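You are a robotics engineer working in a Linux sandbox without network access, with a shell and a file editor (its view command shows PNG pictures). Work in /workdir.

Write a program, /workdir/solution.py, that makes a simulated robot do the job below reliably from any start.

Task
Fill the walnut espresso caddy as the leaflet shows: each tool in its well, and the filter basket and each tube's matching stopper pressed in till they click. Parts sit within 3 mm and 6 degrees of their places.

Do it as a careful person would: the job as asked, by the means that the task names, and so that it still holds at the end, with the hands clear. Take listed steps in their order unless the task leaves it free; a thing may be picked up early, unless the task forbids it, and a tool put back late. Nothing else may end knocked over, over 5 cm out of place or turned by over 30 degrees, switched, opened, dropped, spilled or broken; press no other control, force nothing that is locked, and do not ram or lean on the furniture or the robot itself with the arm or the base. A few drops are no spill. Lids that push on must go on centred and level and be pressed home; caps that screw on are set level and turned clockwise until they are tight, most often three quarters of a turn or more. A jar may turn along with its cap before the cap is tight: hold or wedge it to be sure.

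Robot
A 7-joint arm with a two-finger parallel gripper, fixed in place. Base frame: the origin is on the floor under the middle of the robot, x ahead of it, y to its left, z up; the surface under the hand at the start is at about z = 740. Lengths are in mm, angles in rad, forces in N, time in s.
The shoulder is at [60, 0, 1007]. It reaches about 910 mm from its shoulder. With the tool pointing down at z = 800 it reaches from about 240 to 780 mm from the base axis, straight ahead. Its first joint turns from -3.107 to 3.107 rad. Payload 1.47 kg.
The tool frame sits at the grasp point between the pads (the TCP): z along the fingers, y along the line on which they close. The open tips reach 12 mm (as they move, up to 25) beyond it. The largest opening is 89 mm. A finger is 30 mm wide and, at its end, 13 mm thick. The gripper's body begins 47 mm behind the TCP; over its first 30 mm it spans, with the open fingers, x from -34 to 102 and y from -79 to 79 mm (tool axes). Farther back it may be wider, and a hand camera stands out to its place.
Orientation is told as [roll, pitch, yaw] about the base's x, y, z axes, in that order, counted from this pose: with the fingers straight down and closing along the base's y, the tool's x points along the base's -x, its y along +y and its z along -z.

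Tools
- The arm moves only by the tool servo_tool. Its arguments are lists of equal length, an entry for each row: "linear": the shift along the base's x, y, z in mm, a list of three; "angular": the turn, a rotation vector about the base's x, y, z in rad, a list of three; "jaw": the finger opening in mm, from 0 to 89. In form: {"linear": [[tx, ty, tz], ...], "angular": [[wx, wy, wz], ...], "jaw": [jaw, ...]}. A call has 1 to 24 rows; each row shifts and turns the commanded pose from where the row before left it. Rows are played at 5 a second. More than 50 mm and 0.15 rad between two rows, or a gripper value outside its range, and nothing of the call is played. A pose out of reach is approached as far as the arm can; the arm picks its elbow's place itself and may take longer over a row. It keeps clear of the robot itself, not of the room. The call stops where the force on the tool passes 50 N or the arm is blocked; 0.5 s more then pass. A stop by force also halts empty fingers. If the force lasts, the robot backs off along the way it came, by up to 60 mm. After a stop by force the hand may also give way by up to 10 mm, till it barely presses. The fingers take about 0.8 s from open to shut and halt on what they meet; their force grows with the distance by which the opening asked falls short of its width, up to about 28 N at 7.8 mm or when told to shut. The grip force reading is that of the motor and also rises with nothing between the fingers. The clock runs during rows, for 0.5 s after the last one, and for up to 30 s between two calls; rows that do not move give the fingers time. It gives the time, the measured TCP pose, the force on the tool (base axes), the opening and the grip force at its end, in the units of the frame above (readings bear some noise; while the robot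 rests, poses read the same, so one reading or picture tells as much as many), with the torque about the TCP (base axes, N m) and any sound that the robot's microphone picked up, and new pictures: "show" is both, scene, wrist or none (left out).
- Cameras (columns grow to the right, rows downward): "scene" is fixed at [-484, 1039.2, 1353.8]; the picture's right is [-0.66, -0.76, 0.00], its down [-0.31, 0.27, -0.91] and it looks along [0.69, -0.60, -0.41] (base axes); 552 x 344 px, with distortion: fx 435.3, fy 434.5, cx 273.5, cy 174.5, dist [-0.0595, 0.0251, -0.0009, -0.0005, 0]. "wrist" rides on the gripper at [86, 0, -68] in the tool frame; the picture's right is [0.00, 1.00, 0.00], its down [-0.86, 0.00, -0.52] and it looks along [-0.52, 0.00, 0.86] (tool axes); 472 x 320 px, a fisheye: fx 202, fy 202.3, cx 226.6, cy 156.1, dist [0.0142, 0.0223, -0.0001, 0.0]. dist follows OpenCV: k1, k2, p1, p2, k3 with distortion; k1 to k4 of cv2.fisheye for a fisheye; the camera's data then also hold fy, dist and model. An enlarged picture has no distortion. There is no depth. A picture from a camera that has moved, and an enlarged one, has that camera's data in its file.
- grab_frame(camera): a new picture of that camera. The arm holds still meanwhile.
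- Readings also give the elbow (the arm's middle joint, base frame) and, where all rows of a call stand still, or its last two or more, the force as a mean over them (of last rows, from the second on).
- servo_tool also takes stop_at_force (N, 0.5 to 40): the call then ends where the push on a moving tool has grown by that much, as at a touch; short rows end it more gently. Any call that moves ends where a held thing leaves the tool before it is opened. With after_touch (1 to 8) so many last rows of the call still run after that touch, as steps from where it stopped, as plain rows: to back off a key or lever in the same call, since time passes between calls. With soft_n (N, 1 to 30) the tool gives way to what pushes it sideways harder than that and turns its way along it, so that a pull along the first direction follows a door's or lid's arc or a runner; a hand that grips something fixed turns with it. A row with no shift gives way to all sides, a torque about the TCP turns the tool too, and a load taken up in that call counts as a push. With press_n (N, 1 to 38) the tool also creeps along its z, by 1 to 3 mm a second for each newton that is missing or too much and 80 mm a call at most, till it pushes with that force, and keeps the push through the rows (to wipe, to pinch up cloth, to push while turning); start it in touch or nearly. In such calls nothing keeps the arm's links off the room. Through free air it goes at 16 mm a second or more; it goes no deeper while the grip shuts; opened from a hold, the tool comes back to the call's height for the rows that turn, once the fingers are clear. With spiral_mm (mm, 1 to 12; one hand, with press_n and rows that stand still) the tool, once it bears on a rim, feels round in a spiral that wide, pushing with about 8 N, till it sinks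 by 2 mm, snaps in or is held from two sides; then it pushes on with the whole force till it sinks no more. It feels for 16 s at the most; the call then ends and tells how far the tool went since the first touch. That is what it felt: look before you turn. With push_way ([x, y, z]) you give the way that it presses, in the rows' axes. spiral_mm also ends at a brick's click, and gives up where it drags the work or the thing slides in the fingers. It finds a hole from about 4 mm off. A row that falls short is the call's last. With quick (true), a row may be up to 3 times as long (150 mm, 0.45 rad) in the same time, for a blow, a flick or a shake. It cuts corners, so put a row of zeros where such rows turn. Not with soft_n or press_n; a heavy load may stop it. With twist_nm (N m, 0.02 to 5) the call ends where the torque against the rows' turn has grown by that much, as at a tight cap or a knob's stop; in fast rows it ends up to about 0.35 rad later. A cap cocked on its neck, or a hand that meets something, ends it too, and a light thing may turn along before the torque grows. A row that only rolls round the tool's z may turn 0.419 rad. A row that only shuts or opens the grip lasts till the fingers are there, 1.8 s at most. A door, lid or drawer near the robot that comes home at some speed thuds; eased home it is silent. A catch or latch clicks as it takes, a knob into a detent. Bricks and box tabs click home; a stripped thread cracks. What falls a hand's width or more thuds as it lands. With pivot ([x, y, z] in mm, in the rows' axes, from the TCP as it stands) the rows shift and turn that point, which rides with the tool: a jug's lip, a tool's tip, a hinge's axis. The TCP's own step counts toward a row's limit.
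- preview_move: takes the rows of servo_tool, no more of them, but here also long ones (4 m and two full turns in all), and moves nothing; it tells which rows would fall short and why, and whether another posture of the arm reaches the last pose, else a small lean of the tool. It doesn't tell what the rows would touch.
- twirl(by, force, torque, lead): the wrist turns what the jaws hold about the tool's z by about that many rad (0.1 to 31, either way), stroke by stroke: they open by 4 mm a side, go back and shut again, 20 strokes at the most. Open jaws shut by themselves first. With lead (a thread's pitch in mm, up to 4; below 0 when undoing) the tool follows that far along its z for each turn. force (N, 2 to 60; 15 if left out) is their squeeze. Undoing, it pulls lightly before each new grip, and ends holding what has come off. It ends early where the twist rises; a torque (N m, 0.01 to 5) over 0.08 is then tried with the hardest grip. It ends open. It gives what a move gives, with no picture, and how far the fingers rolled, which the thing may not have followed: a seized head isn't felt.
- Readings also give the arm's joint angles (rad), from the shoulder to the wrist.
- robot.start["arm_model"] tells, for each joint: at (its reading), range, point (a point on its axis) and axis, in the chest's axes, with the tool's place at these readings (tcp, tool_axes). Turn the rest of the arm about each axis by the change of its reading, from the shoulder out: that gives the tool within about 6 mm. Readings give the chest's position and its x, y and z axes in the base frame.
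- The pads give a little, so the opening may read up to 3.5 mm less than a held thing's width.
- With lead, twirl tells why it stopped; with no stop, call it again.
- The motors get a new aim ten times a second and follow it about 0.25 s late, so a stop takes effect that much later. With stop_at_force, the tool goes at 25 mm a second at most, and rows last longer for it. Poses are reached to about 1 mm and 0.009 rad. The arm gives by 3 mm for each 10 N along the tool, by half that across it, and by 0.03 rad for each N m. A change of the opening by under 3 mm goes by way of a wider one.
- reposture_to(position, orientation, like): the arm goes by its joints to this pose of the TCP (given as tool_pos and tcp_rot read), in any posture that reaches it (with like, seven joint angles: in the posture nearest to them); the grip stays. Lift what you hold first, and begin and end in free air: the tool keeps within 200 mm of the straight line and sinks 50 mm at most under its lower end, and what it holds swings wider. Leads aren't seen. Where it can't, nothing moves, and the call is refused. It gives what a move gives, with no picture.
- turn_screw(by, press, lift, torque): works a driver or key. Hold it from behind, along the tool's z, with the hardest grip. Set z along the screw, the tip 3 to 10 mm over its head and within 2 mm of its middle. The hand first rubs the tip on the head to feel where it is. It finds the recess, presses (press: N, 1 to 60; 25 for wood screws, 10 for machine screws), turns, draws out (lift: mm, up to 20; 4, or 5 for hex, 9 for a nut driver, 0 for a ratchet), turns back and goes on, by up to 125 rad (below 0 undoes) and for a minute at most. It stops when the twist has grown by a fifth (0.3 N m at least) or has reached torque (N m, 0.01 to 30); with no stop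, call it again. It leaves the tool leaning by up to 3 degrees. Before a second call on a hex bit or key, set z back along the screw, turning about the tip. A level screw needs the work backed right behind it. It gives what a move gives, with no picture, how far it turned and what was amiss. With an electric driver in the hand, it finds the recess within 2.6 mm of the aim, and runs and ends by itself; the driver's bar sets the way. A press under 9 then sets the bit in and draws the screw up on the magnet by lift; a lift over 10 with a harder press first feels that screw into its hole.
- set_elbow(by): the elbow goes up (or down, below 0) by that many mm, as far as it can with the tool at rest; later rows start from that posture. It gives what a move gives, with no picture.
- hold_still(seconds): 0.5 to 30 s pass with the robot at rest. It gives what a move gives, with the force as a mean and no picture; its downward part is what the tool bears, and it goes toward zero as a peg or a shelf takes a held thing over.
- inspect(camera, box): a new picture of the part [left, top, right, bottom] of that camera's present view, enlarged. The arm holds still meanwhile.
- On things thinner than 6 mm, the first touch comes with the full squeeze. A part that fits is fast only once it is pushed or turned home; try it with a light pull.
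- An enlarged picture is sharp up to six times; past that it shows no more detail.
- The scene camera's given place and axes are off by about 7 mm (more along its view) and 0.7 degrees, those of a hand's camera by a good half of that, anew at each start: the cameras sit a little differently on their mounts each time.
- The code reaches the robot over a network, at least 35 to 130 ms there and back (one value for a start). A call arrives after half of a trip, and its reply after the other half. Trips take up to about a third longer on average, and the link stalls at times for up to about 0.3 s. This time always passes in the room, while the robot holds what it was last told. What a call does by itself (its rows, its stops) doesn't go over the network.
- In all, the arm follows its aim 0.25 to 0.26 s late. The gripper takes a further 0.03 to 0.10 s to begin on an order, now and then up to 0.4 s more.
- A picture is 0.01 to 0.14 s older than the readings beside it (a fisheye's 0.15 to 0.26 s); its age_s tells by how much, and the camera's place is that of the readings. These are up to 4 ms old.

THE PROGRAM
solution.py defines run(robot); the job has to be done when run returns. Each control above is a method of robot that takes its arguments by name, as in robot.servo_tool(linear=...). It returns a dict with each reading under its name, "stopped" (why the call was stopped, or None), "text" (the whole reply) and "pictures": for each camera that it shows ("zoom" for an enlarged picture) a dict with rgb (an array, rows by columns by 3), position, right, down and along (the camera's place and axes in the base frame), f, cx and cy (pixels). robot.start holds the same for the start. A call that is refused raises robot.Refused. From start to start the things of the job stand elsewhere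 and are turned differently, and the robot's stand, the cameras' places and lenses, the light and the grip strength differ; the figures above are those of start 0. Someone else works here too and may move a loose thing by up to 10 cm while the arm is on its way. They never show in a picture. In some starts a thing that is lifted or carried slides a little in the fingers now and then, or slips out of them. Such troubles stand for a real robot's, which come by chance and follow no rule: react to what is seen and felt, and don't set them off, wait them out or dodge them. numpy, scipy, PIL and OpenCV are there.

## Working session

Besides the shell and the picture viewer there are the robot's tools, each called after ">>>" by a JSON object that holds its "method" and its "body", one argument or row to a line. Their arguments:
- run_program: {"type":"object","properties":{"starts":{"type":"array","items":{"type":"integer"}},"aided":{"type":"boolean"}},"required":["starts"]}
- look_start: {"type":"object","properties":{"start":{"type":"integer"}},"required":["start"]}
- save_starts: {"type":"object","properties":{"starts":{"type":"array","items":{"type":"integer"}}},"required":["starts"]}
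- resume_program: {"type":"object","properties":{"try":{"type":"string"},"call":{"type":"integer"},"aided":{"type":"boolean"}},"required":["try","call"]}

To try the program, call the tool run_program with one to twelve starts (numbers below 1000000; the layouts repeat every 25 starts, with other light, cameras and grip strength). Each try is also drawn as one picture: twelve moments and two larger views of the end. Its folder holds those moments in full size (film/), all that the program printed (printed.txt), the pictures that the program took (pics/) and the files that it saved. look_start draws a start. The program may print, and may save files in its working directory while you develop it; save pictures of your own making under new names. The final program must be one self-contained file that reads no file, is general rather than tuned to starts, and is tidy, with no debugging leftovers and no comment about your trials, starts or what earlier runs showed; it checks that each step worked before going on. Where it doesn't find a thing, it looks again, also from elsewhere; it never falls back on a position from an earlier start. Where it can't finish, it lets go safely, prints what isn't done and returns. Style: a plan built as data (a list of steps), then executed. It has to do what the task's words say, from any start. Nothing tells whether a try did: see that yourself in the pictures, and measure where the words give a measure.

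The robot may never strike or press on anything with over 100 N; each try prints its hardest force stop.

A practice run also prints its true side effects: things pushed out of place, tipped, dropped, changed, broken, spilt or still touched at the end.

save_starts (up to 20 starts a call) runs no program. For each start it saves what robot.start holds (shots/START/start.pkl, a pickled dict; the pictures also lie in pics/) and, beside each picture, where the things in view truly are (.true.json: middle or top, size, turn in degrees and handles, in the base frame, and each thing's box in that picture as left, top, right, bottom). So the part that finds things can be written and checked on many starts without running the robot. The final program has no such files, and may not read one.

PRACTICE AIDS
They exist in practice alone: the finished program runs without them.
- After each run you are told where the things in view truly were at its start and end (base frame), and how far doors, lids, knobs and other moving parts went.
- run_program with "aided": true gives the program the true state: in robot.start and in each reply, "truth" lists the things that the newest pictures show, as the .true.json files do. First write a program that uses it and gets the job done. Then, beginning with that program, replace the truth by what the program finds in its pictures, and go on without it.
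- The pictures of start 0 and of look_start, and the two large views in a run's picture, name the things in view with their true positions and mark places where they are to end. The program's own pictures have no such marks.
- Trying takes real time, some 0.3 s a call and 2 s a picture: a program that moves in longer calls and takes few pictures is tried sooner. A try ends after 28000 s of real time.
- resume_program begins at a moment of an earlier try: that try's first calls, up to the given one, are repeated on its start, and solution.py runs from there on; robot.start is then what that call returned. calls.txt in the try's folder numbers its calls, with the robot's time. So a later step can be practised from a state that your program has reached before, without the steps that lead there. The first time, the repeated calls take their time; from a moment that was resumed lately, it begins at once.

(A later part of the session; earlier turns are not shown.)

View /workdir/v/a.png

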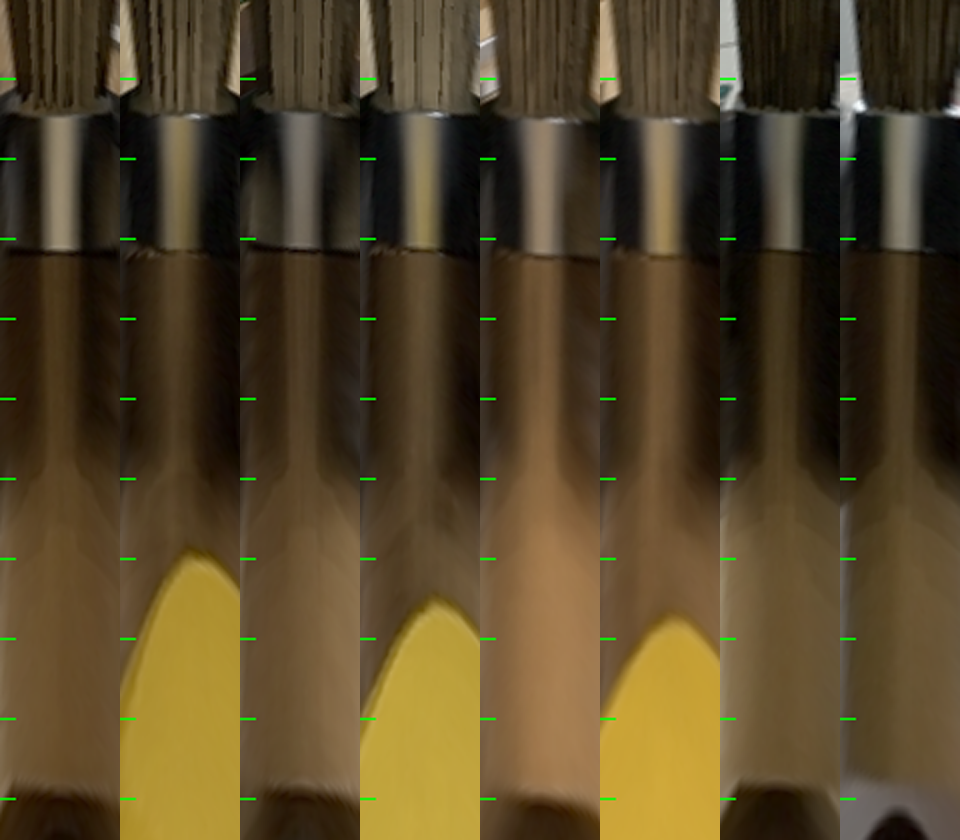

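```bash
cd /workdir && ls && wc -l src/* && cat src/a_base.py src/b_model.py src/c_view.py
```

```text
TR.pkl
build.py
data.py
dev.py
dev2.py
e1.py
e2.py
e2r.py
e3.py
e3r.py
e4r.py
g1.py
g2.pkl
g2.py
g3.py
g4.py
g5.py
k1.py
k10.py
k2.py
k3.py
k4.py
k5.py
k6.py
k7.py
k8.py
k9.py
m1.py
m2.py
m3.py
m4.py
m5.py
m6.py
m7.py
m8.py
m9.py
mont.py
n1.py
n10.py
n11.py
n12.py
n13.py
n2.py
n3.py
n4.py
n5.py
n6.py
n7.py
n8.py
n9.py
o1.py
o2.py
o3.py
o4.py
o5.py
o6.py
o7.py
o8.py
o9.py
ov.py
p1.py
p2.py
par.sh
pics
replay.py
runs
shots
show.py
sol.py
solution.py
src
start0
sub.py
t1.py
t10.py
t11.py
t12.py
t2.py
t3.py
t4.py
t5.py
t6.py
t7.py
t8.py
t9.py
tr.py
tr.txt
tr2.py
v
xlib.py
   87 src/a_base.py
   70 src/b_model.py
  134 src/c_view.py
   73 src/d_caddy.py
  165 src/e_shape.py
  112 src/f_colour.py
  162 src/g_fit.py
  152 src/h_arm.py
   78 src/i_room.py
  173 src/j_parts.py
  434 src/k_job.py
   25 src/l_plan.py
 1665 total
"""Fill the walnut espresso caddy as its leaflet shows.

The hand camera is calibrated on the caddy, the parts are found by their colours and outlines, and each step of
PLAN is then carried out: look closely, grip, check the grip, carry, seat by feel, and check the result.
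Lengths are in mm, angles in rad, forces in N. Poses are 4 x 4 matrices in the base frame.
"""
from contextlib import suppress
from dataclasses import dataclass
from itertools import cycle, product

import cv2
import numpy as np
from scipy.spatial.transform import Rotation

# ---------------------------------------------------------------------------------------------------- geometry

UP = np.array([0.0, 0.0, 1.0])


def unit(v):
    v = np.asarray(v, float)
    return v / (np.linalg.norm(v, axis=-1, keepdims=True) + 1e-12)


def pose(position=(0, 0, 0), turn=(0, 0, 0)):
    """A pose from a position and a rotation vector or matrix."""
    turn = np.asarray(turn, float)
    T = np.eye(4)
    T[:3, :3] = turn if turn.ndim == 2 else Rotation.from_rotvec(turn).as_matrix()
    T[:3, 3] = position
    return T


def poses(positions, turns):
    """A stack of poses from positions and a stack of rotation matrices."""
    stack = np.tile(np.eye(4), (len(turns), 1, 1))
    stack[:, :3, :3], stack[:, :3, 3] = turns, positions
    return stack


def inverse(T):
    return np.linalg.inv(T)


def apply(T, points):
    """The points, given in the frame T (or in each of a stack of frames), in the parent frame."""
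    points = np.asarray(points, float)
    if T.ndim == 2:
        return points @ T[:3, :3].T + T[:3, 3]
    return points @ T[:, :3, :3].swapaxes(1, 2) + T[:, None, :3, 3]


def shifted(T, by):
    moved = T.copy()
    moved[..., :3, 3] += by
    return moved


def turned(T, by, about):
    """T turned by a rotation vector about a point."""
    return pose(about, by) @ shifted(T, -np.asarray(about, float))


def lifted(T, height):
    """T, or each of a stack of poses, raised to at least that height."""
    return shifted(T, np.maximum(height - T[..., 2, 3], 0)[..., None] * UP)


def euler(order, angles):
    """Rotation matrices from angles in degrees, about fixed axes."""
    return Rotation.from_euler(order, angles, degrees=True).as_matrix()


def difference(A, B):
    """The shift and the rotation vector that lead from A to B."""
    return B[:3, 3] - A[:3, 3], Rotation.from_matrix(B[:3, :3] @ A[:3, :3].T).as_rotvec()


def angle(a, b):
    return float(np.arccos(np.clip(np.dot(unit(a), unit(b)), -1, 1)))


def ring(radius, height, count):
    t = (np.arange(count) + 0.5) * 2 * np.pi / count
    return np.c_[radius * np.cos(t), radius * np.sin(t), np.full(count, float(height))]


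# ---------------------------------------------------------------------------------------------------- the hand

def mirrored(x, y, z):
    return [(x, y, z), (x, (-y[1], -y[0]), z)]


# Boxes (x range, y range, z range) in the tool frame: knuckles, body, plug, camera with its stalk, wrist.
HAND_BOXES = mirrored((-8, 8), (45, 81), (-92, -42)) + [
    ((-30, 30), (-48, 48), (-80, -47)), ((-38, 38), (-48, 48), (-150, -80)), ((-55, -30), (-18, 18), (-124, -80)),
    ((74, 104), (-16, 16), (-92, -58)), ((35, 80), (-8, 8), (-125, -80)), ((-48, 48), (-48, 48), (-290, -150))]


def fingertip(opening):
    """How far the finger tips reach beyond the TCP."""
    return -30 + np.sqrt(55 ** 2 - (opening / 2 - 9) ** 2)


def finger_boxes(opening):
    half, tip = opening / 2, fingertip(opening)
    return (mirrored((-15.5, 15.5), (half, half + 7), (tip - 38, tip))
            + mirrored((-10, 10), (half + 7, half + 13), (tip - 38, tip - 4))
            + mirrored((-15.5, 15.5), (half + 1, half + 20), (tip - 52, tip - 36))
            + mirrored((-15.5, 15.5), (half + 1, half + 35), (tip - 70, tip - 48)))


def box_corners(box, margin=0.0):
    return np.array(np.meshgrid(*[(low - margin, high + margin) for low, high in box])).reshape(3, -1).T


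# ---------------------------------------------------------------------------------------------------- the caddy

# The caddy's frame lies in the middle of its top face: x along it, y toward the row of tubes.
CADDY_HALF = (162, 76)
BOARD_MIDDLE, BOARD_HALF = (0, 62), (380, 160)
BOARD_TOP, TABLE_TOP, TABLE_FRONT = -29.6, -41.6, -135
WELLS = {"red": (-135, 45, 13.1), "teal": (-95, 45, 13.1), "yellow": (-55, 45, 13.1), "brush": (-17, 40, 7.6),
         "cup": (29, 40, 27.2), "inner glass": (85, 40, 21.7), "outer glass": (134, 40, 21.7),
         "tamper": (-124, -35, 26.2), "leveller": (-56, -35, 29.2), "portafilter": (118, -35, 31.2)}
DOTS = {(-135, 20): (165, 60, 60), (-95, 20): (70, 135, 130), (-55, 20): (215, 170, 70)}
DOT_RADIUS = 6
CADDY_HEIGHT = 782


def caddy_outline():
    """Points and tangents along the edges of the caddy's top face."""
    circles = list(WELLS.values()) + [(x, y, DOT_RADIUS) for x, y in DOTS]
    rims = [ring(r, 0, int(16 + r)) for _, _, r in circles]
    points = [rim + (x, y, 0) for rim, (x, y, _) in zip(rims, circles)]
    tangents = [unit(np.cross(UP, rim)) for rim in rims]
    for side in (-1, 1):
        for along, count in ((0, 40), (1, 20)):
            edge = np.zeros((count, 3))
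            edge[:, along] = np.linspace(-1, 1, count) * (CADDY_HALF[along] - 15)
            edge[:, 1 - along] = side * CADDY_HALF[1 - along]
            points.append(edge)
            tangents.append(np.tile(np.eye(3)[along], (count, 1)))
    return np.vstack(points), np.vstack(tangents)


def caddy_block(caddy):
    return apply(caddy, box_corners([(-half, half) for half in CADDY_HALF] + [(BOARD_TOP, 0)]))


def ground(caddy, points):
    """The height of the caddy, the board or the table under the points."""
    flat = (points[..., :2] - caddy[:2, 3]) @ caddy[:2, :2]
    on_board, on_caddy = (abs(flat - BOARD_MIDDLE) < BOARD_HALF).all(-1), (abs(flat) < CADDY_HALF).all(-1)
    return caddy[2, 3] + np.where(on_caddy, 0, np.where(on_board, BOARD_TOP, TABLE_TOP))


# ---------------------------------------------------------------------------------------------------- pictures

class View:
    """An enlarged, undistorted picture of the hand camera, and the tool's pose and opening when it was taken."""

    def __init__(self, picture, tool, opening, camera):
        self.focal = picture["f"]
        self.centre = np.array([picture["cx"], picture["cy"]]) - 0.5
        self.size = np.array(picture["rgb"].shape[1::-1])
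        self.tool, self.opening, self.camera = tool, opening, camera
        self.smooth = cv2.GaussianBlur(picture["rgb"].astype(np.float32), (0, 0), 0.9)
        self.free = self.free_of_hand()

    @property
    def pose(self):
        return self.tool @ self.camera.mount

    @property
    def eye(self):
        return self.pose[:3, 3]

    @property
    def matrix(self):
        lens = np.array([[self.focal, 0, self.centre[0], 0], [0, self.focal, self.centre[1], 0], [0, 0, 1, 0]])
        return lens @ inverse(self.pose)

    def project(self, points):
        matrix = self.matrix
        x, y, depth = matrix[:, :3] @ points.reshape(-1, 3).T + matrix[:, 3:]
        at = np.where(depth > 1, [x, y] / np.maximum(depth, 1), -1e4)
        return at.T.reshape(*points.shape[:-1], 2)

    def hull_mask(self, solids):
        """The pixels covered by convex solids, each given by its corner points."""
        mask = np.zeros(self.size[::-1], np.uint8)
        for corners in solids:
            depth = (corners - self.eye) @ self.pose[:3, 2] - 15
            ahead, behind = corners[depth > 0], corners[depth <= 0]
            share = depth[depth > 0, None] / (depth[depth > 0, None] - depth[depth <= 0])
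            cut = ahead[:, None] + share[..., None] * (behind - ahead[:, None])
            if len(ahead):
                hull = cv2.convexHull(self.project(np.vstack([ahead, *cut])).astype(np.float32))
                cv2.fillConvexPoly(mask, np.round(hull).astype(np.int32), 1)
        return mask > 0

    def mask(self, corners):
        """Marks the pixels of a convex solid, and a fringe round them, as of no use."""
        self.free &= cv2.dilate(np.uint8(self.hull_mask([corners])), np.ones((9, 9), np.uint8)) == 0

    def free_of_hand(self):
        boxes = finger_boxes(self.opening) + HAND_BOXES[:3]
        return ~self.hull_mask([apply(self.tool, box_corners(box, 1.2)) for box in boxes])

    def sample(self, image, points, outside=0):
        """The image's values where the points (rows by columns by 3) appear."""
        at = self.project(points).astype(np.float32)
        return cv2.remap(image, at[..., 0], at[..., 1], cv2.INTER_LINEAR, borderValue=(outside,) * 4)

    def frames(self, points, margin):
        column, row = np.moveaxis(self.project(points), -1, 0)
        return (np.minimum(column, row) >= margin) & (column < self.size[0] - margin) & (row < self.size[1] - margin)

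    def shows(self, points, margin=3):
        """Which points lie in the picture and clear of the fingers."""
        inside = self.frames(points, margin)
        column, row = np.moveaxis(self.project(points), -1, 0).astype(int) * inside
        return inside & self.free[row, column]

    def edge_profiles(self, points, tangents, reach):
        """Looks across outline points for edges: the normals, the offsets tried and the edge strength at each."""
        rays = points - self.eye
        pixel = np.median(np.linalg.norm(rays, axis=1)) / self.focal
        step = max(0.5 * pixel, reach / 20)
        count = int(np.ceil(reach / step)) + 3
        offsets = np.arange(-count, count + 1) * step
        normals = unit(np.cross(rays, tangents))
        across = points[:, None] + normals[:, None] * offsets[:, None]
        colour = sum(self.sample(self.smooth, across + k * step * tangents[:, None]) for k in (-4, -2, 0, 2, 4)) / 5
        change = colour[:, 4:] - colour[:, :-4]
        mean = (colour[:, 4:] + colour[:, :-4]) / 2 + 12
        shade = (change * unit(mean)).sum(-1)
        hue = np.maximum((change ** 2).sum(-1) - shade ** 2, 0)
        strength = np.sqrt(shade ** 2 + 9 * hue) / np.linalg.norm(mean, axis=-1)
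        return normals, offsets[2:-2], strength * self.shows(across[:, 2:-2], 6), pixel


def edge_peaks(offsets, strength, count=4):
    """The offsets and weights of the strongest edges in each profile."""
    left, middle, right = strength[:, :-2], strength[:, 1:-1], strength[:, 2:]
    peaks = np.where((middle > left) & (middle >= right) & (left > 0) & (right > 0), middle, 0)
    exact = offsets[1:-1] + (offsets[1] - offsets[0]) * (right - left) / (2 * np.maximum(2 * middle - left - right, 1e-9))
    best = np.argsort(-peaks, axis=1)[:, :count]
    peaks = np.take_along_axis(peaks, best, 1)
    weight = peaks ** 2 / (peaks ** 2 + 0.06 ** 2) * np.sqrt(peaks / (peaks[:, :1] + 1e-9))
    return np.where(peaks > 0, np.take_along_axis(exact, best, 1), 0), weight


def solve_edges(jacobian, offsets, weights, scale, blur, stiffness, strayed=0.0):
    """The step that brings most outline points onto an edge, and the share of each point that it explains.

    Springs of the given stiffness pull back toward the start, from which the pose has already strayed by so much.
    """
    step = np.zeros(jacobian.shape[1])
    for spread in blur * np.array([2, 2, 1.5, 1.5, 1, 1, 1, 1]):
        sigma = np.maximum(spread, 0.6 * scale)[:, None]
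        match = weights * np.exp(-0.5 * ((offsets - (jacobian @ step)[:, None]) / sigma) ** 2)
        share = match / (match.sum(1, keepdims=True) + 0.25) / sigma ** 2
        normal = jacobian.T @ (jacobian * share.sum(1)[:, None]) + np.diag(stiffness)
        step = np.linalg.solve(normal, jacobian.T @ (share * offsets).sum(1) - stiffness * strayed)
    return step, match.max(1)


class Camera:
    """The hand camera: its lens, and its mount, which is refined by calibration."""

    def __init__(self, picture):
        self.lens = picture
        lean = np.arctan2(0.52, 0.854)
        axes = [[0, 1, 0], [-np.cos(lean), 0, -np.sin(lean)], [-np.sin(lean), 0, np.cos(lean)]]
        self.mount = pose((86, 0, -68), np.transpose(axes))
        self.white = np.ones(3, np.float32)

    def box(self, tool, target, radius):
        """The box of the fisheye picture that holds a ball about the target."""
        local = apply(inverse(tool @ self.mount), target)
        off_axis = np.arctan2(np.hypot(*local[:2]), local[2])
        bent = off_axis * (1 + sum(k * off_axis ** (2 * i + 2) for i, k in enumerate(self.lens["dist"][:4])))
        middle = unit(local[:2]) * bent * self.lens["f"] + (self.lens["cx"], self.lens["cy"])
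        half = max(np.arctan2(radius, np.linalg.norm(local)) * self.lens["f"], 36)
        size = np.array(self.lens["rgb"].shape[1::-1])
        middle = np.clip(middle, 20, size - 20)
        return [int(v) for v in np.r_[np.maximum(middle - half, 0), np.minimum(middle + half, size)]]
```

```bash
cd /workdir && cat src/d_caddy.py src/e_shape.py src/f_colour.py
```

```text
# ---------------------------------------------------------------------------------------------------- finding the caddy

def plane_grid(frame, half_x, half_y, pitch):
    x, y = np.meshgrid(np.arange(-half_x, half_x + 1, pitch), np.arange(-half_y, half_y + 1, pitch))
    return apply(frame, np.stack([x, y, 0 * x], -1))


def detail(picture):
    """A picture's fine detail, mostly that of hue, on which shadows and glare have little effect."""
    picture = np.log(picture + 20)
    picture -= cv2.GaussianBlur(picture, (0, 0), 3)
    return np.tanh((picture - 0.8 * picture.mean(-1, keepdims=True)) / 0.05)


def draw_caddy(half, pitch):
    """A picture of the caddy's top face with some of the board round it."""
    drawing = np.full((2 * half[1] + pitch, 2 * half[0] + pitch, 3), (175, 145, 100), np.float32)
    middle = half + pitch // 2
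    cv2.rectangle(drawing, tuple(middle - CADDY_HALF), tuple(middle + CADDY_HALF), (90, 66, 58), -1)
    for x, y, r in WELLS.values():
        cv2.circle(drawing, tuple(middle + (x, y)), round(r), (50, 35, 25) if r > 20 else (20, 20, 20), -1)
        if r > 20:
            cv2.circle(drawing, tuple(middle + (x, y)), round(r - 3), (105, 70, 45), -1)
    for place, colour in DOTS.items():
        cv2.circle(drawing, tuple(middle + place), DOT_RADIUS, colour, -1)
    return cv2.resize(drawing, None, fx=1 / pitch, fy=1 / pitch, interpolation=cv2.INTER_AREA)


def spot_caddy(view):
    """The caddy's rough pose in a wide view, by matching a drawing of its top face."""
    pitch, half, best = 4, np.add(CADDY_HALF, 12), (-np.inf, None)
    drawing = detail(draw_caddy(half, pitch))
    picture = np.where(view.free[..., None], view.smooth, np.float32(100))
    for yaw in np.arange(0, 2 * np.pi, np.radians(3)):
        grid = plane_grid(pose((*view.eye[:2], CADDY_HEIGHT), UP * yaw), 640, 640, pitch)
        match = cv2.matchTemplate(detail(view.sample(picture, grid, 100)), drawing, cv2.TM_CCORR)
        _, quality, _, (column, row) = cv2.minMaxLoc(match)
        if quality > best[0]:
            best = (quality, pose(grid[row + half[1] // pitch, column + half[0] // pitch], UP * yaw))
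    return best[1]


def fit_caddy(views, caddy, reaches, hidden, calibrate=False):
    """Fits the caddy's edges, and with calibrate also its height and the camera's mount.

    Gives the pose and the edges' support, which is None if too little of the caddy is in view.
    """
    outline, directions = caddy_outline()
    camera, support = views[0].camera, None
    for reach in reaches:
        rows = []
        for view in views:
            points, tangents = apply(caddy, outline), directions @ caddy[:3, :3].T
            keep = view.shows(points, 8) & ~hidden(view.eye, points)
            if keep.sum() < 40:
                continue
            points = points[keep]
            normals, offsets, strength, pixel = view.edge_profiles(points, tangents[keep], reach)
            axes = view.pose[:3, :3]
            jacobian = np.c_[normals, np.cross(points - caddy[:3, 3], normals)[:, 2],
                             -normals @ axes, -np.cross(points - view.eye, normals) @ axes]
            rows.append((jacobian, *edge_peaks(offsets, strength), np.full(len(points), pixel)))
        if not rows:
            return caddy, None
        fixed = 1.0 if calibrate else 1e12
        stiffness = np.r_[0.01, 0.01, fixed, 100, [0.1 * fixed] * 3, [1e4 * fixed] * 3]
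        step, explained = solve_edges(*map(np.concatenate, zip(*rows)), reach / 5, stiffness)
        caddy = shifted(turned(caddy, UP * step[3], caddy[:3, 3]), step[:3])
        camera.mount = camera.mount @ pose(step[4:7], step[7:])
        support = float(explained.mean())
    return caddy, support


# ---------------------------------------------------------------------------------------------------- the parts

class Body:
    """A solid of revolution about the z of its frame. The profile lists (radius, height, material up to the next)."""

    def __init__(self, profile, marks=(), frame=np.eye(4)):
        self.frame = frame
        self.corners = np.array([(0, profile[0][1])] + [p[:2] for p in profile[1:]], float)
        self.materials = [p[2] for p in profile[:-1]]
        self.steps = np.diff(self.corners, axis=0)
        bends = [angle(a, b) > 0.5 for a, b in zip(self.steps, self.steps[1:])]
        self.circles = list(marks) + [tuple(corner) for corner, bend, below, above in zip(
            self.corners[1:], bends, self.materials, self.materials[1:]) if bend or below != above]

    def stations(self, pitch):
        """Evenly spaced places on the profile: radius, height, direction, length and material."""
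        for corner, step, material in zip(self.corners, self.steps, self.materials):
            count = int(np.ceil(np.linalg.norm(step) / pitch))
            for k in range(count):
                yield *(corner + step * (k + 0.5) / count), unit(step), np.linalg.norm(step) / count, material

    def skin(self, pitch):
        """Points on the surface, their normals scaled by the area that each stands for, and their materials."""
        points, normals, materials = [], [], []
        for radius, height, (outward, upward), length, material in self.stations(pitch):
            count = max(int(2 * np.pi * radius / pitch), 3)
            points.append(ring(radius, height, count))
            normals.append(ring(upward, -outward, count) * length * 2 * np.pi * radius / count)
            materials += [material] * count
        return apply(self.frame, np.vstack(points)), np.vstack(normals) @ self.frame[:3, :3].T, materials

    def outline(self, eye, pitch):
        """Points and tangents of the circles, and of the limbs that are seen from the eye."""
        eye = apply(inverse(self.frame), eye)
        points = [ring(radius, height, int(2 * np.pi * radius / pitch)) for radius, height in self.circles]
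        tangents = [unit(np.cross(UP, circle)) for circle in points]
        for radius, height, (outward, upward), _, _ in self.stations(pitch):
            grazing = (radius * upward + outward * (eye[2] - height)) / (upward * np.hypot(*eye[:2]) + 1e-9)
            if abs(grazing) < 0.9:
                around = np.arctan2(eye[1], eye[0]) + np.arccos(grazing) * np.array([-1, 1])
                radial = np.c_[np.cos(around), np.sin(around), [0, 0]]
                points.append(radial * radius + UP * height)
                tangents.append(radial * outward + UP * upward)
        return apply(self.frame, np.vstack(points)), np.vstack(tangents) @ self.frame[:3, :3].T

    def slabs(self):
        """The solid cut into short lengths, each given by the points of its two end circles."""
        radii, heights = self.corners[1:-1].T
        cuts = np.linspace(heights[0], heights[-1], 2 + int(np.ptp(heights) / 12))
        for low, high in zip(cuts, cuts[1:]):
            radius = np.interp(np.linspace(low, high, 12), heights, radii).max()
            yield apply(self.frame, np.vstack([ring(radius, low, 20), ring(radius, high, 20)]))

    def holds(self, points, margin):
        """Which points lie deeper in the solid than the margin."""
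        local = (points - self.frame[:3, 3]) @ self.frame[:3, :3]
        radii, heights = self.corners[1:-1].T
        inside = (local[..., 2] > heights[0] + margin) & (local[..., 2] < heights[-1] - margin)
        return inside & (np.hypot(local[..., 0], local[..., 1]) < np.interp(local[..., 2], heights, radii) - margin)


class Shape:
    """A part's form and the materials that give it away. Its frame lies in the middle of its foot, with z upward."""

    def __init__(self, telltale, *bodies):
        self.telltale, self.bodies, self.round = telltale.split(), bodies, len(bodies) == 1
        self.radius, self.height = bodies[0].corners.max(0)
        skins = [body.skin(np.clip(self.radius / 3.5, 4, 7)) for body in bodies]
        self.points, self.normals, self.materials = map(np.concatenate, zip(*skins))
        self.hull = np.vstack([apply(body.frame, ring(*corner, 16)) for body in bodies for corner in body.corners[1:-1]])
        self.slabs = [slab for body in bodies for slab in body.slabs()]
        self.middle = (self.hull.min(0) + self.hull.max(0)) / 2
        self.reach = np.linalg.norm(self.hull - self.middle, axis=1).max()
        patch = self.points[np.isin(self.materials, self.telltale)]
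        self.patch, self.patch_radius = patch.mean(0), np.sort(np.ptp(patch, axis=0))[1] / 2

    def contains(self, T, point):
        return any(body.holds(apply(inverse(T), point), -2) for body in self.bodies)

    def hides(self, T, eye, points, margin=0.25):
        """Which points the part, at the pose T, hides from the eye."""
        eye, points = apply(inverse(T), eye), apply(inverse(T), points)
        rays = unit(eye - points)
        start = np.maximum(((self.middle - points) * rays).sum(1) - self.reach, 0)
        path = points[:, None] + rays[:, None] * (start[:, None] + np.arange(1, 2 * self.reach, 1.5))[..., None]
        return np.any([body.holds(path, margin).any(1) for body in self.bodies], axis=0)

    def outline(self, T, eye, pitch=2.5):
        """Points and tangents of the edges that the part, at the pose T, shows to the eye."""
        outlines = [body.outline(apply(inverse(T), eye), pitch) for body in self.bodies]
        points, tangents = map(np.vstack, zip(*outlines))
        points, tangents = apply(T, points), tangents @ T[:3, :3].T
        seen = ~self.hides(T, eye, points)
        return points[seen], tangents[seen]


def tube(colour):
    return Shape(colour, Body([(0, 0, "beans"), (12, 0, "beans"), (12.5, 1.2, "beans"), (12.5, 52, colour),
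                               (12.5, 74, "glass"), (12.5, 85, "glass"), (0, 85)], marks=[(10.8, 85)]))


def stopper(colour):
    corners = (0, 0), (8.8, 0), (10.6, 1.5), (10.6, 9), (13.5, 9), (13.5, 19.6), (12, 21), (0, 21)
    return Shape(colour, Body([(*corner, colour) for corner in corners]))


COLOURS = ("red", "teal", "yellow")
SHAPES = {
    **{f"{colour} tube": tube(colour) for colour in COLOURS},
    **{f"{colour} stopper": stopper(colour) for colour in COLOURS},
    "brush": Shape("beech", Body([
        (0, 0, "beech"), (6.5, 0, "beech"), (7, 2, "beech"), (7, 70, "chrome"), (6.2, 72, "chrome"),
        (6.2, 85, "bristles"), (6.6, 107, "bristles"), (0, 107)])),
    "cup": Shape("black hollow", Body([
        (0, 0, "black"), (26, 0, "black"), (26.5, 1.2, "black"), (26.5, 58, "hollow"), (0, 58)], marks=[(25.2, 58)])),
    "glass": Shape("glass", Body([
        (0, 0, "glass"), (20.5, 0, "glass"), (21, 1.2, "glass"), (21, 56, "glass"), (0, 56)],
        marks=[(21.1, 26), (21.1, 42)])),
    "tamper": Shape("walnut", Body([
        (0, 0, "chrome"), (24.8, 0, "chrome"), (25.5, 1.5, "chrome"), (25.5, 7.5, "steel"), (12.8, 9, "walnut"),
        (9.7, 20, "walnut"), (9.7, 35, "walnut"), (15.8, 53, "walnut"), (16.8, 60, "walnut"), (16.4, 64, "walnut"),
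        (15.2, 67.5, "walnut"), (13.3, 70.5, "walnut"), (10.8, 73, "walnut"), (0, 73)], marks=[(24, 9)])),
    "leveller": Shape("copper", Body([
        (0, 0, "chrome"), (27.5, 0, "chrome"), (28.5, 2.5, "chrome"), (28.5, 14, "copper"), (28.2, 31, "copper"),
        (27.1, 34, "copper"), (0, 34)])),
    "basket": Shape("steel", Body([
        (0, 0, "chrome"), (25, 0, "chrome"), (26.5, 2, "chrome"), (26.5, 25, "chrome"), (29.5, 25, "chrome"),
        (29.5, 26, "steel"), (0, 26)], marks=[(25.8, 26)])),
    "portafilter": Shape(
        "black",
        Body([(0, 0, "chrome"), (29, 0, "chrome"), (30.5, 2, "chrome"), (30.5, 32, "chrome"), (0, 32)], marks=[(27.2, 32)]),
        Body([(0, 30, "chrome"), (5, 30, "chrome"), (5, 52, "black"), (7.6, 52, "black"), (11.3, 55, "black"),
              (11.3, 135.5, "black"), (10, 137, "black"), (0, 137)], frame=pose((0, 0, 23), (0, -np.pi / 2, 0)))),
}
CLOTH = Shape("paper", Body([(0, 0, "paper"), (85, 0, "paper"), (60, 60, "paper"), (25, 130, "paper"), (0, 130)]))


class Sheet:
    """The leaflet's face. Its frame lies in the middle of its lower edge, with y toward its back."""
    half_width, length, lean = 210, 297, 0.47
    slope = np.array([0, np.sin(lean), np.cos(lean)])
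    middle, reach = np.zeros(3), 210

    def __init__(self):
        edge, _ = self.outline(np.eye(4), None)
        inward = np.where(edge[:, 2:] > 0, np.outer(-np.sign(edge[:, 0]), (1, 0, 0)), self.slope)
        self.points = np.vstack([edge + 6 * inward, edge - 8 * inward])
        self.normals = np.tile(np.cross((1, 0, 0), self.slope), (len(self.points), 1))
        self.materials = np.repeat(["paper", "table"], len(edge))
        self.hull = self.at(*np.array([(-1, 1, -1, 1), (0, 0, 1, 1)]) * [[self.half_width], [self.length]])
        self.slabs = [self.slope * up + box_corners([(-213, 213), (-2, 60), (0, 6)]) for up in range(0, self.length, 6)]

    def at(self, across, up):
        return np.outer(across, (1, 0, 0)) + np.outer(up, self.slope)

    def outline(self, T, _eye):
        across, up = np.arange(-200, 201, 8), np.arange(5, 150, 8)
        points = np.vstack([self.at(across, 0 * across)] + [self.at(0 * up + side * self.half_width, up) for side in (-1, 1)])
        tangents = np.array([(1, 0, 0)] * len(across) + [self.slope] * 2 * len(up))
        return apply(T, points), tangents @ T[:3, :3].T


LEAFLET = Sheet()


# ---------------------------------------------------------------------------------------------------- finding the parts

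# Mean, spread and correlations of log(red / green), log(blue / green) and log(brightness), relative to the board.
MATERIALS = {
    "board": ((0.00, 0.00, -0.01), (0.02, 0.03, 0.18), (-0.4, -0.4, 0.3)),
    "table": ((0.09, -0.10, -0.37), (0.03, 0.07, 0.18), (-0.8, -0.4, 0.4)),
    "red": ((0.70, 0.12, -0.70), (0.20, 0.11, 0.37), (0.0, -0.3, 0.7)),
    "teal": ((-0.68, 0.21, -0.54), (0.20, 0.08, 0.32), (-0.6, -0.2, 0.7)),
    "yellow": ((0.11, -0.77, -0.36), (0.05, 0.25, 0.36), (-0.6, -0.7, 0.5)),
    "beans": ((-0.14, 0.15, -0.67), (0.04, 0.05, 0.25), (-0.6, -0.2, 0.4)),
    "glass": ((-0.16, 0.12, -0.31), (0.05, 0.06, 0.20), (-0.6, 0.1, -0.1)),
    "black": ((-0.05, 0.11, -1.20), (0.06, 0.11, 0.32), (-0.8, -0.3, 0.3)),
    "hollow": ((-0.05, 0.09, -1.85), (0.06, 0.10, 0.55), (-0.7, -0.3, 0.3)),
    "walnut": ((0.16, -0.01, -1.03), (0.07, 0.11, 0.32), (-0.8, -0.5, 0.6)),
    "copper": ((0.53, -0.53, -0.75), (0.09, 0.20, 0.45), (-0.8, -0.7, 0.7)),
    "steel": ((-0.14, 0.27, -0.27), (0.03, 0.04, 0.40), (-0.3, -0.2, 0.5)),
    "beech": ((0.16, -0.24, -0.51), (0.04, 0.08, 0.25), (-0.8, -0.5, 0.6)),
    "bristles": ((0.04, -0.09, -0.58), (0.03, 0.06, 0.27), (-0.7, -0.6, 0.7)),
    "paper": ((-0.10, 0.18, 0.15), (0.025, 0.05, 0.22), (-0.6, -0.3, 0.3)),
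}
LAYERS = {material: index for index, material in enumerate(MATERIALS)}


def board_colour(views, caddy):
    grid = plane_grid(shifted(caddy @ pose((*BOARD_MIDDLE, 0)), UP * BOARD_TOP), *np.subtract(BOARD_HALF, 10), 8)
    bare = ground(caddy, grid) < caddy[2, 3]
    return np.median(np.vstack([view.sample(view.smooth, grid)[view.shows(grid) & bare] for view in views]), axis=0)


def likeness(view):
    """For each material and pixel: from 1 where it looks like that material to -1 where it looks like another."""
    red, green, blue = cv2.split(np.log(view.smooth * np.float32(150 / view.camera.white) + 10))
    colour = np.reshape([red - green, blue - green, (red + green + blue) / 3 - np.float32(np.log(160))], (3, -1))
    density = []
    for mean, spread, (a, b, c) in MATERIALS.values():
        root = np.linalg.cholesky(np.outer(spread, spread) * [[1, a, b], [a, 1, c], [b, c, 1]]).astype(np.float32)
        distance = np.square(np.linalg.inv(root) @ (colour - np.float32(mean)[:, None])).sum(0)
        density.append(1 / np.square(np.square(1 + distance / 5)) / np.diag(root).prod())
    density = np.reshape(density, (-1, *red.shape))
    rivals = density[:2].sum(0) + 0.1 * (density.sum(0) - density) + 0.05
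    return (density - rivals) / (density + rivals) * view.free


class Evidence:
    """What some views say about the materials at any place. A match counts for little where no wood lies behind it."""
    SCALE = 127

    def __init__(self, views, caddy, clutter=()):
        self.views, self.layers = views, []
        table = apply(caddy, box_corners([(-650, 520), (TABLE_FRONT, 520), (TABLE_TOP, TABLE_TOP)]))
        for view in views:
            trust = np.where(view.hull_mask([table]) & ~view.hull_mask(clutter), 1, 0.25).astype(np.float32)
            layers = likeness(view) * self.SCALE
            self.layers.append(np.minimum(layers, layers * trust).astype(np.int8))

    def explain(self, solids):
        """Lets the pixels of these solids no longer speak for anything else."""
        for view, layers in zip(self.views, self.layers):
            covered = view.hull_mask(solids)
            layers[:, covered] = np.minimum(layers[:, covered], 0)

    def peaks(self, shape, caddy, region, count):
        """The places in the region (x and y ranges about the caddy) most like the part's telltale patch."""
        (left, right), (front, back) = region
        x, y, z = np.meshgrid(np.arange(left, right, 5), np.arange(front, back, 5), np.arange(TABLE_TOP + 11, 65, 10))
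        grid = apply(caddy, np.stack([x, y, z], -1).reshape(len(x), -1, 3)).astype(np.float32)
        total, seen = 0, 0.7
        for view, layers in zip(self.views, self.layers):
            blur = max(int(1.5 * shape.patch_radius * view.focal / (view.eye[2] - caddy[2, 3])), 1)
            layer = layers[[LAYERS[material] for material in shape.telltale]].max(0, initial=0) / np.float32(self.SCALE)
            values = view.sample(np.sqrt(cv2.blur(layer, (blur, blur)) + 1e-4) * view.free, grid)
            total, seen = total + values, seen + (values != 0)
        score, grid, found = (total / seen).ravel(), grid.reshape(-1, 3), []
        while len(found) < count and score.max() > 0.1:
            found.append(grid[score.argmax()])
            score[np.hypot(*(grid - found[-1]).T[:2]) < 2 * shape.patch_radius + 8] = -1
        return found

    def score(self, shape, tried, count=240):
        """For a stack of poses: the evidence summed over the part's area in all views, and that area."""
        pick = np.flatnonzero(shape.materials != "chrome")
        pick = pick[::1 + len(pick) // count]
        layer = np.array([LAYERS[material] for material in shape.materials[pick]])
        points = np.c_[shape.points[pick], np.ones(len(pick))].T.astype(np.float32)
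        middles = apply(tried, [shape.middle])[:, 0]
        total, area = np.zeros(len(tried)), np.zeros(len(tried))
        for view, layers in zip(self.views, self.layers):
            if not view.frames(middles, -60 - shape.reach).any():
                continue
            x, y, depth = ((view.matrix @ tried).astype(np.float32) @ points).swapaxes(0, 1)
            column, row = ((v / np.maximum(depth, 1) + 0.5).astype(np.int32) for v in (x, y))
            inside = (column > 0) & (column < view.size[0]) & (row > 0) & (row < view.size[1]) & (depth > 1)
            pixel = (row * view.size[0] + column) * inside
            toward = np.einsum("ni,nij->nj", unit(view.eye - middles), tried[:, :3, :3])
            facing = np.maximum(toward @ shape.normals[pick].T, 0) * inside
            total += (layers.ravel()[pixel + layer * view.free.size] * facing).sum(1)
            area += (view.free.ravel()[pixel] * facing).sum(1)
        return total / self.SCALE, area

    def climb(self, shape, T, spread, turning, rest=lambda tried: tried, rounds=9):
        """Improves a pose by trying random neighbours, ever closer. Gives it with its mean and total evidence."""
        random = np.random.default_rng(0)
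        for scale in 0.75 ** np.arange(rounds):
            steps = random.normal(size=(50, 6)) * scale * np.r_[spread, spread, 0, turning]
            steps[0] = 0
            turns = Rotation.from_rotvec(steps[:, 3:]).as_matrix() @ T[:3, :3]
            tried = rest(poses(apply(T, shape.middle) + steps[:, :3] - turns @ shape.middle, turns))
            total, area = self.score(shape, tried)
            T = tried[total.argmax()]
        return T, total.max() / (area[total.argmax()] + 1e-6), total.max()
```

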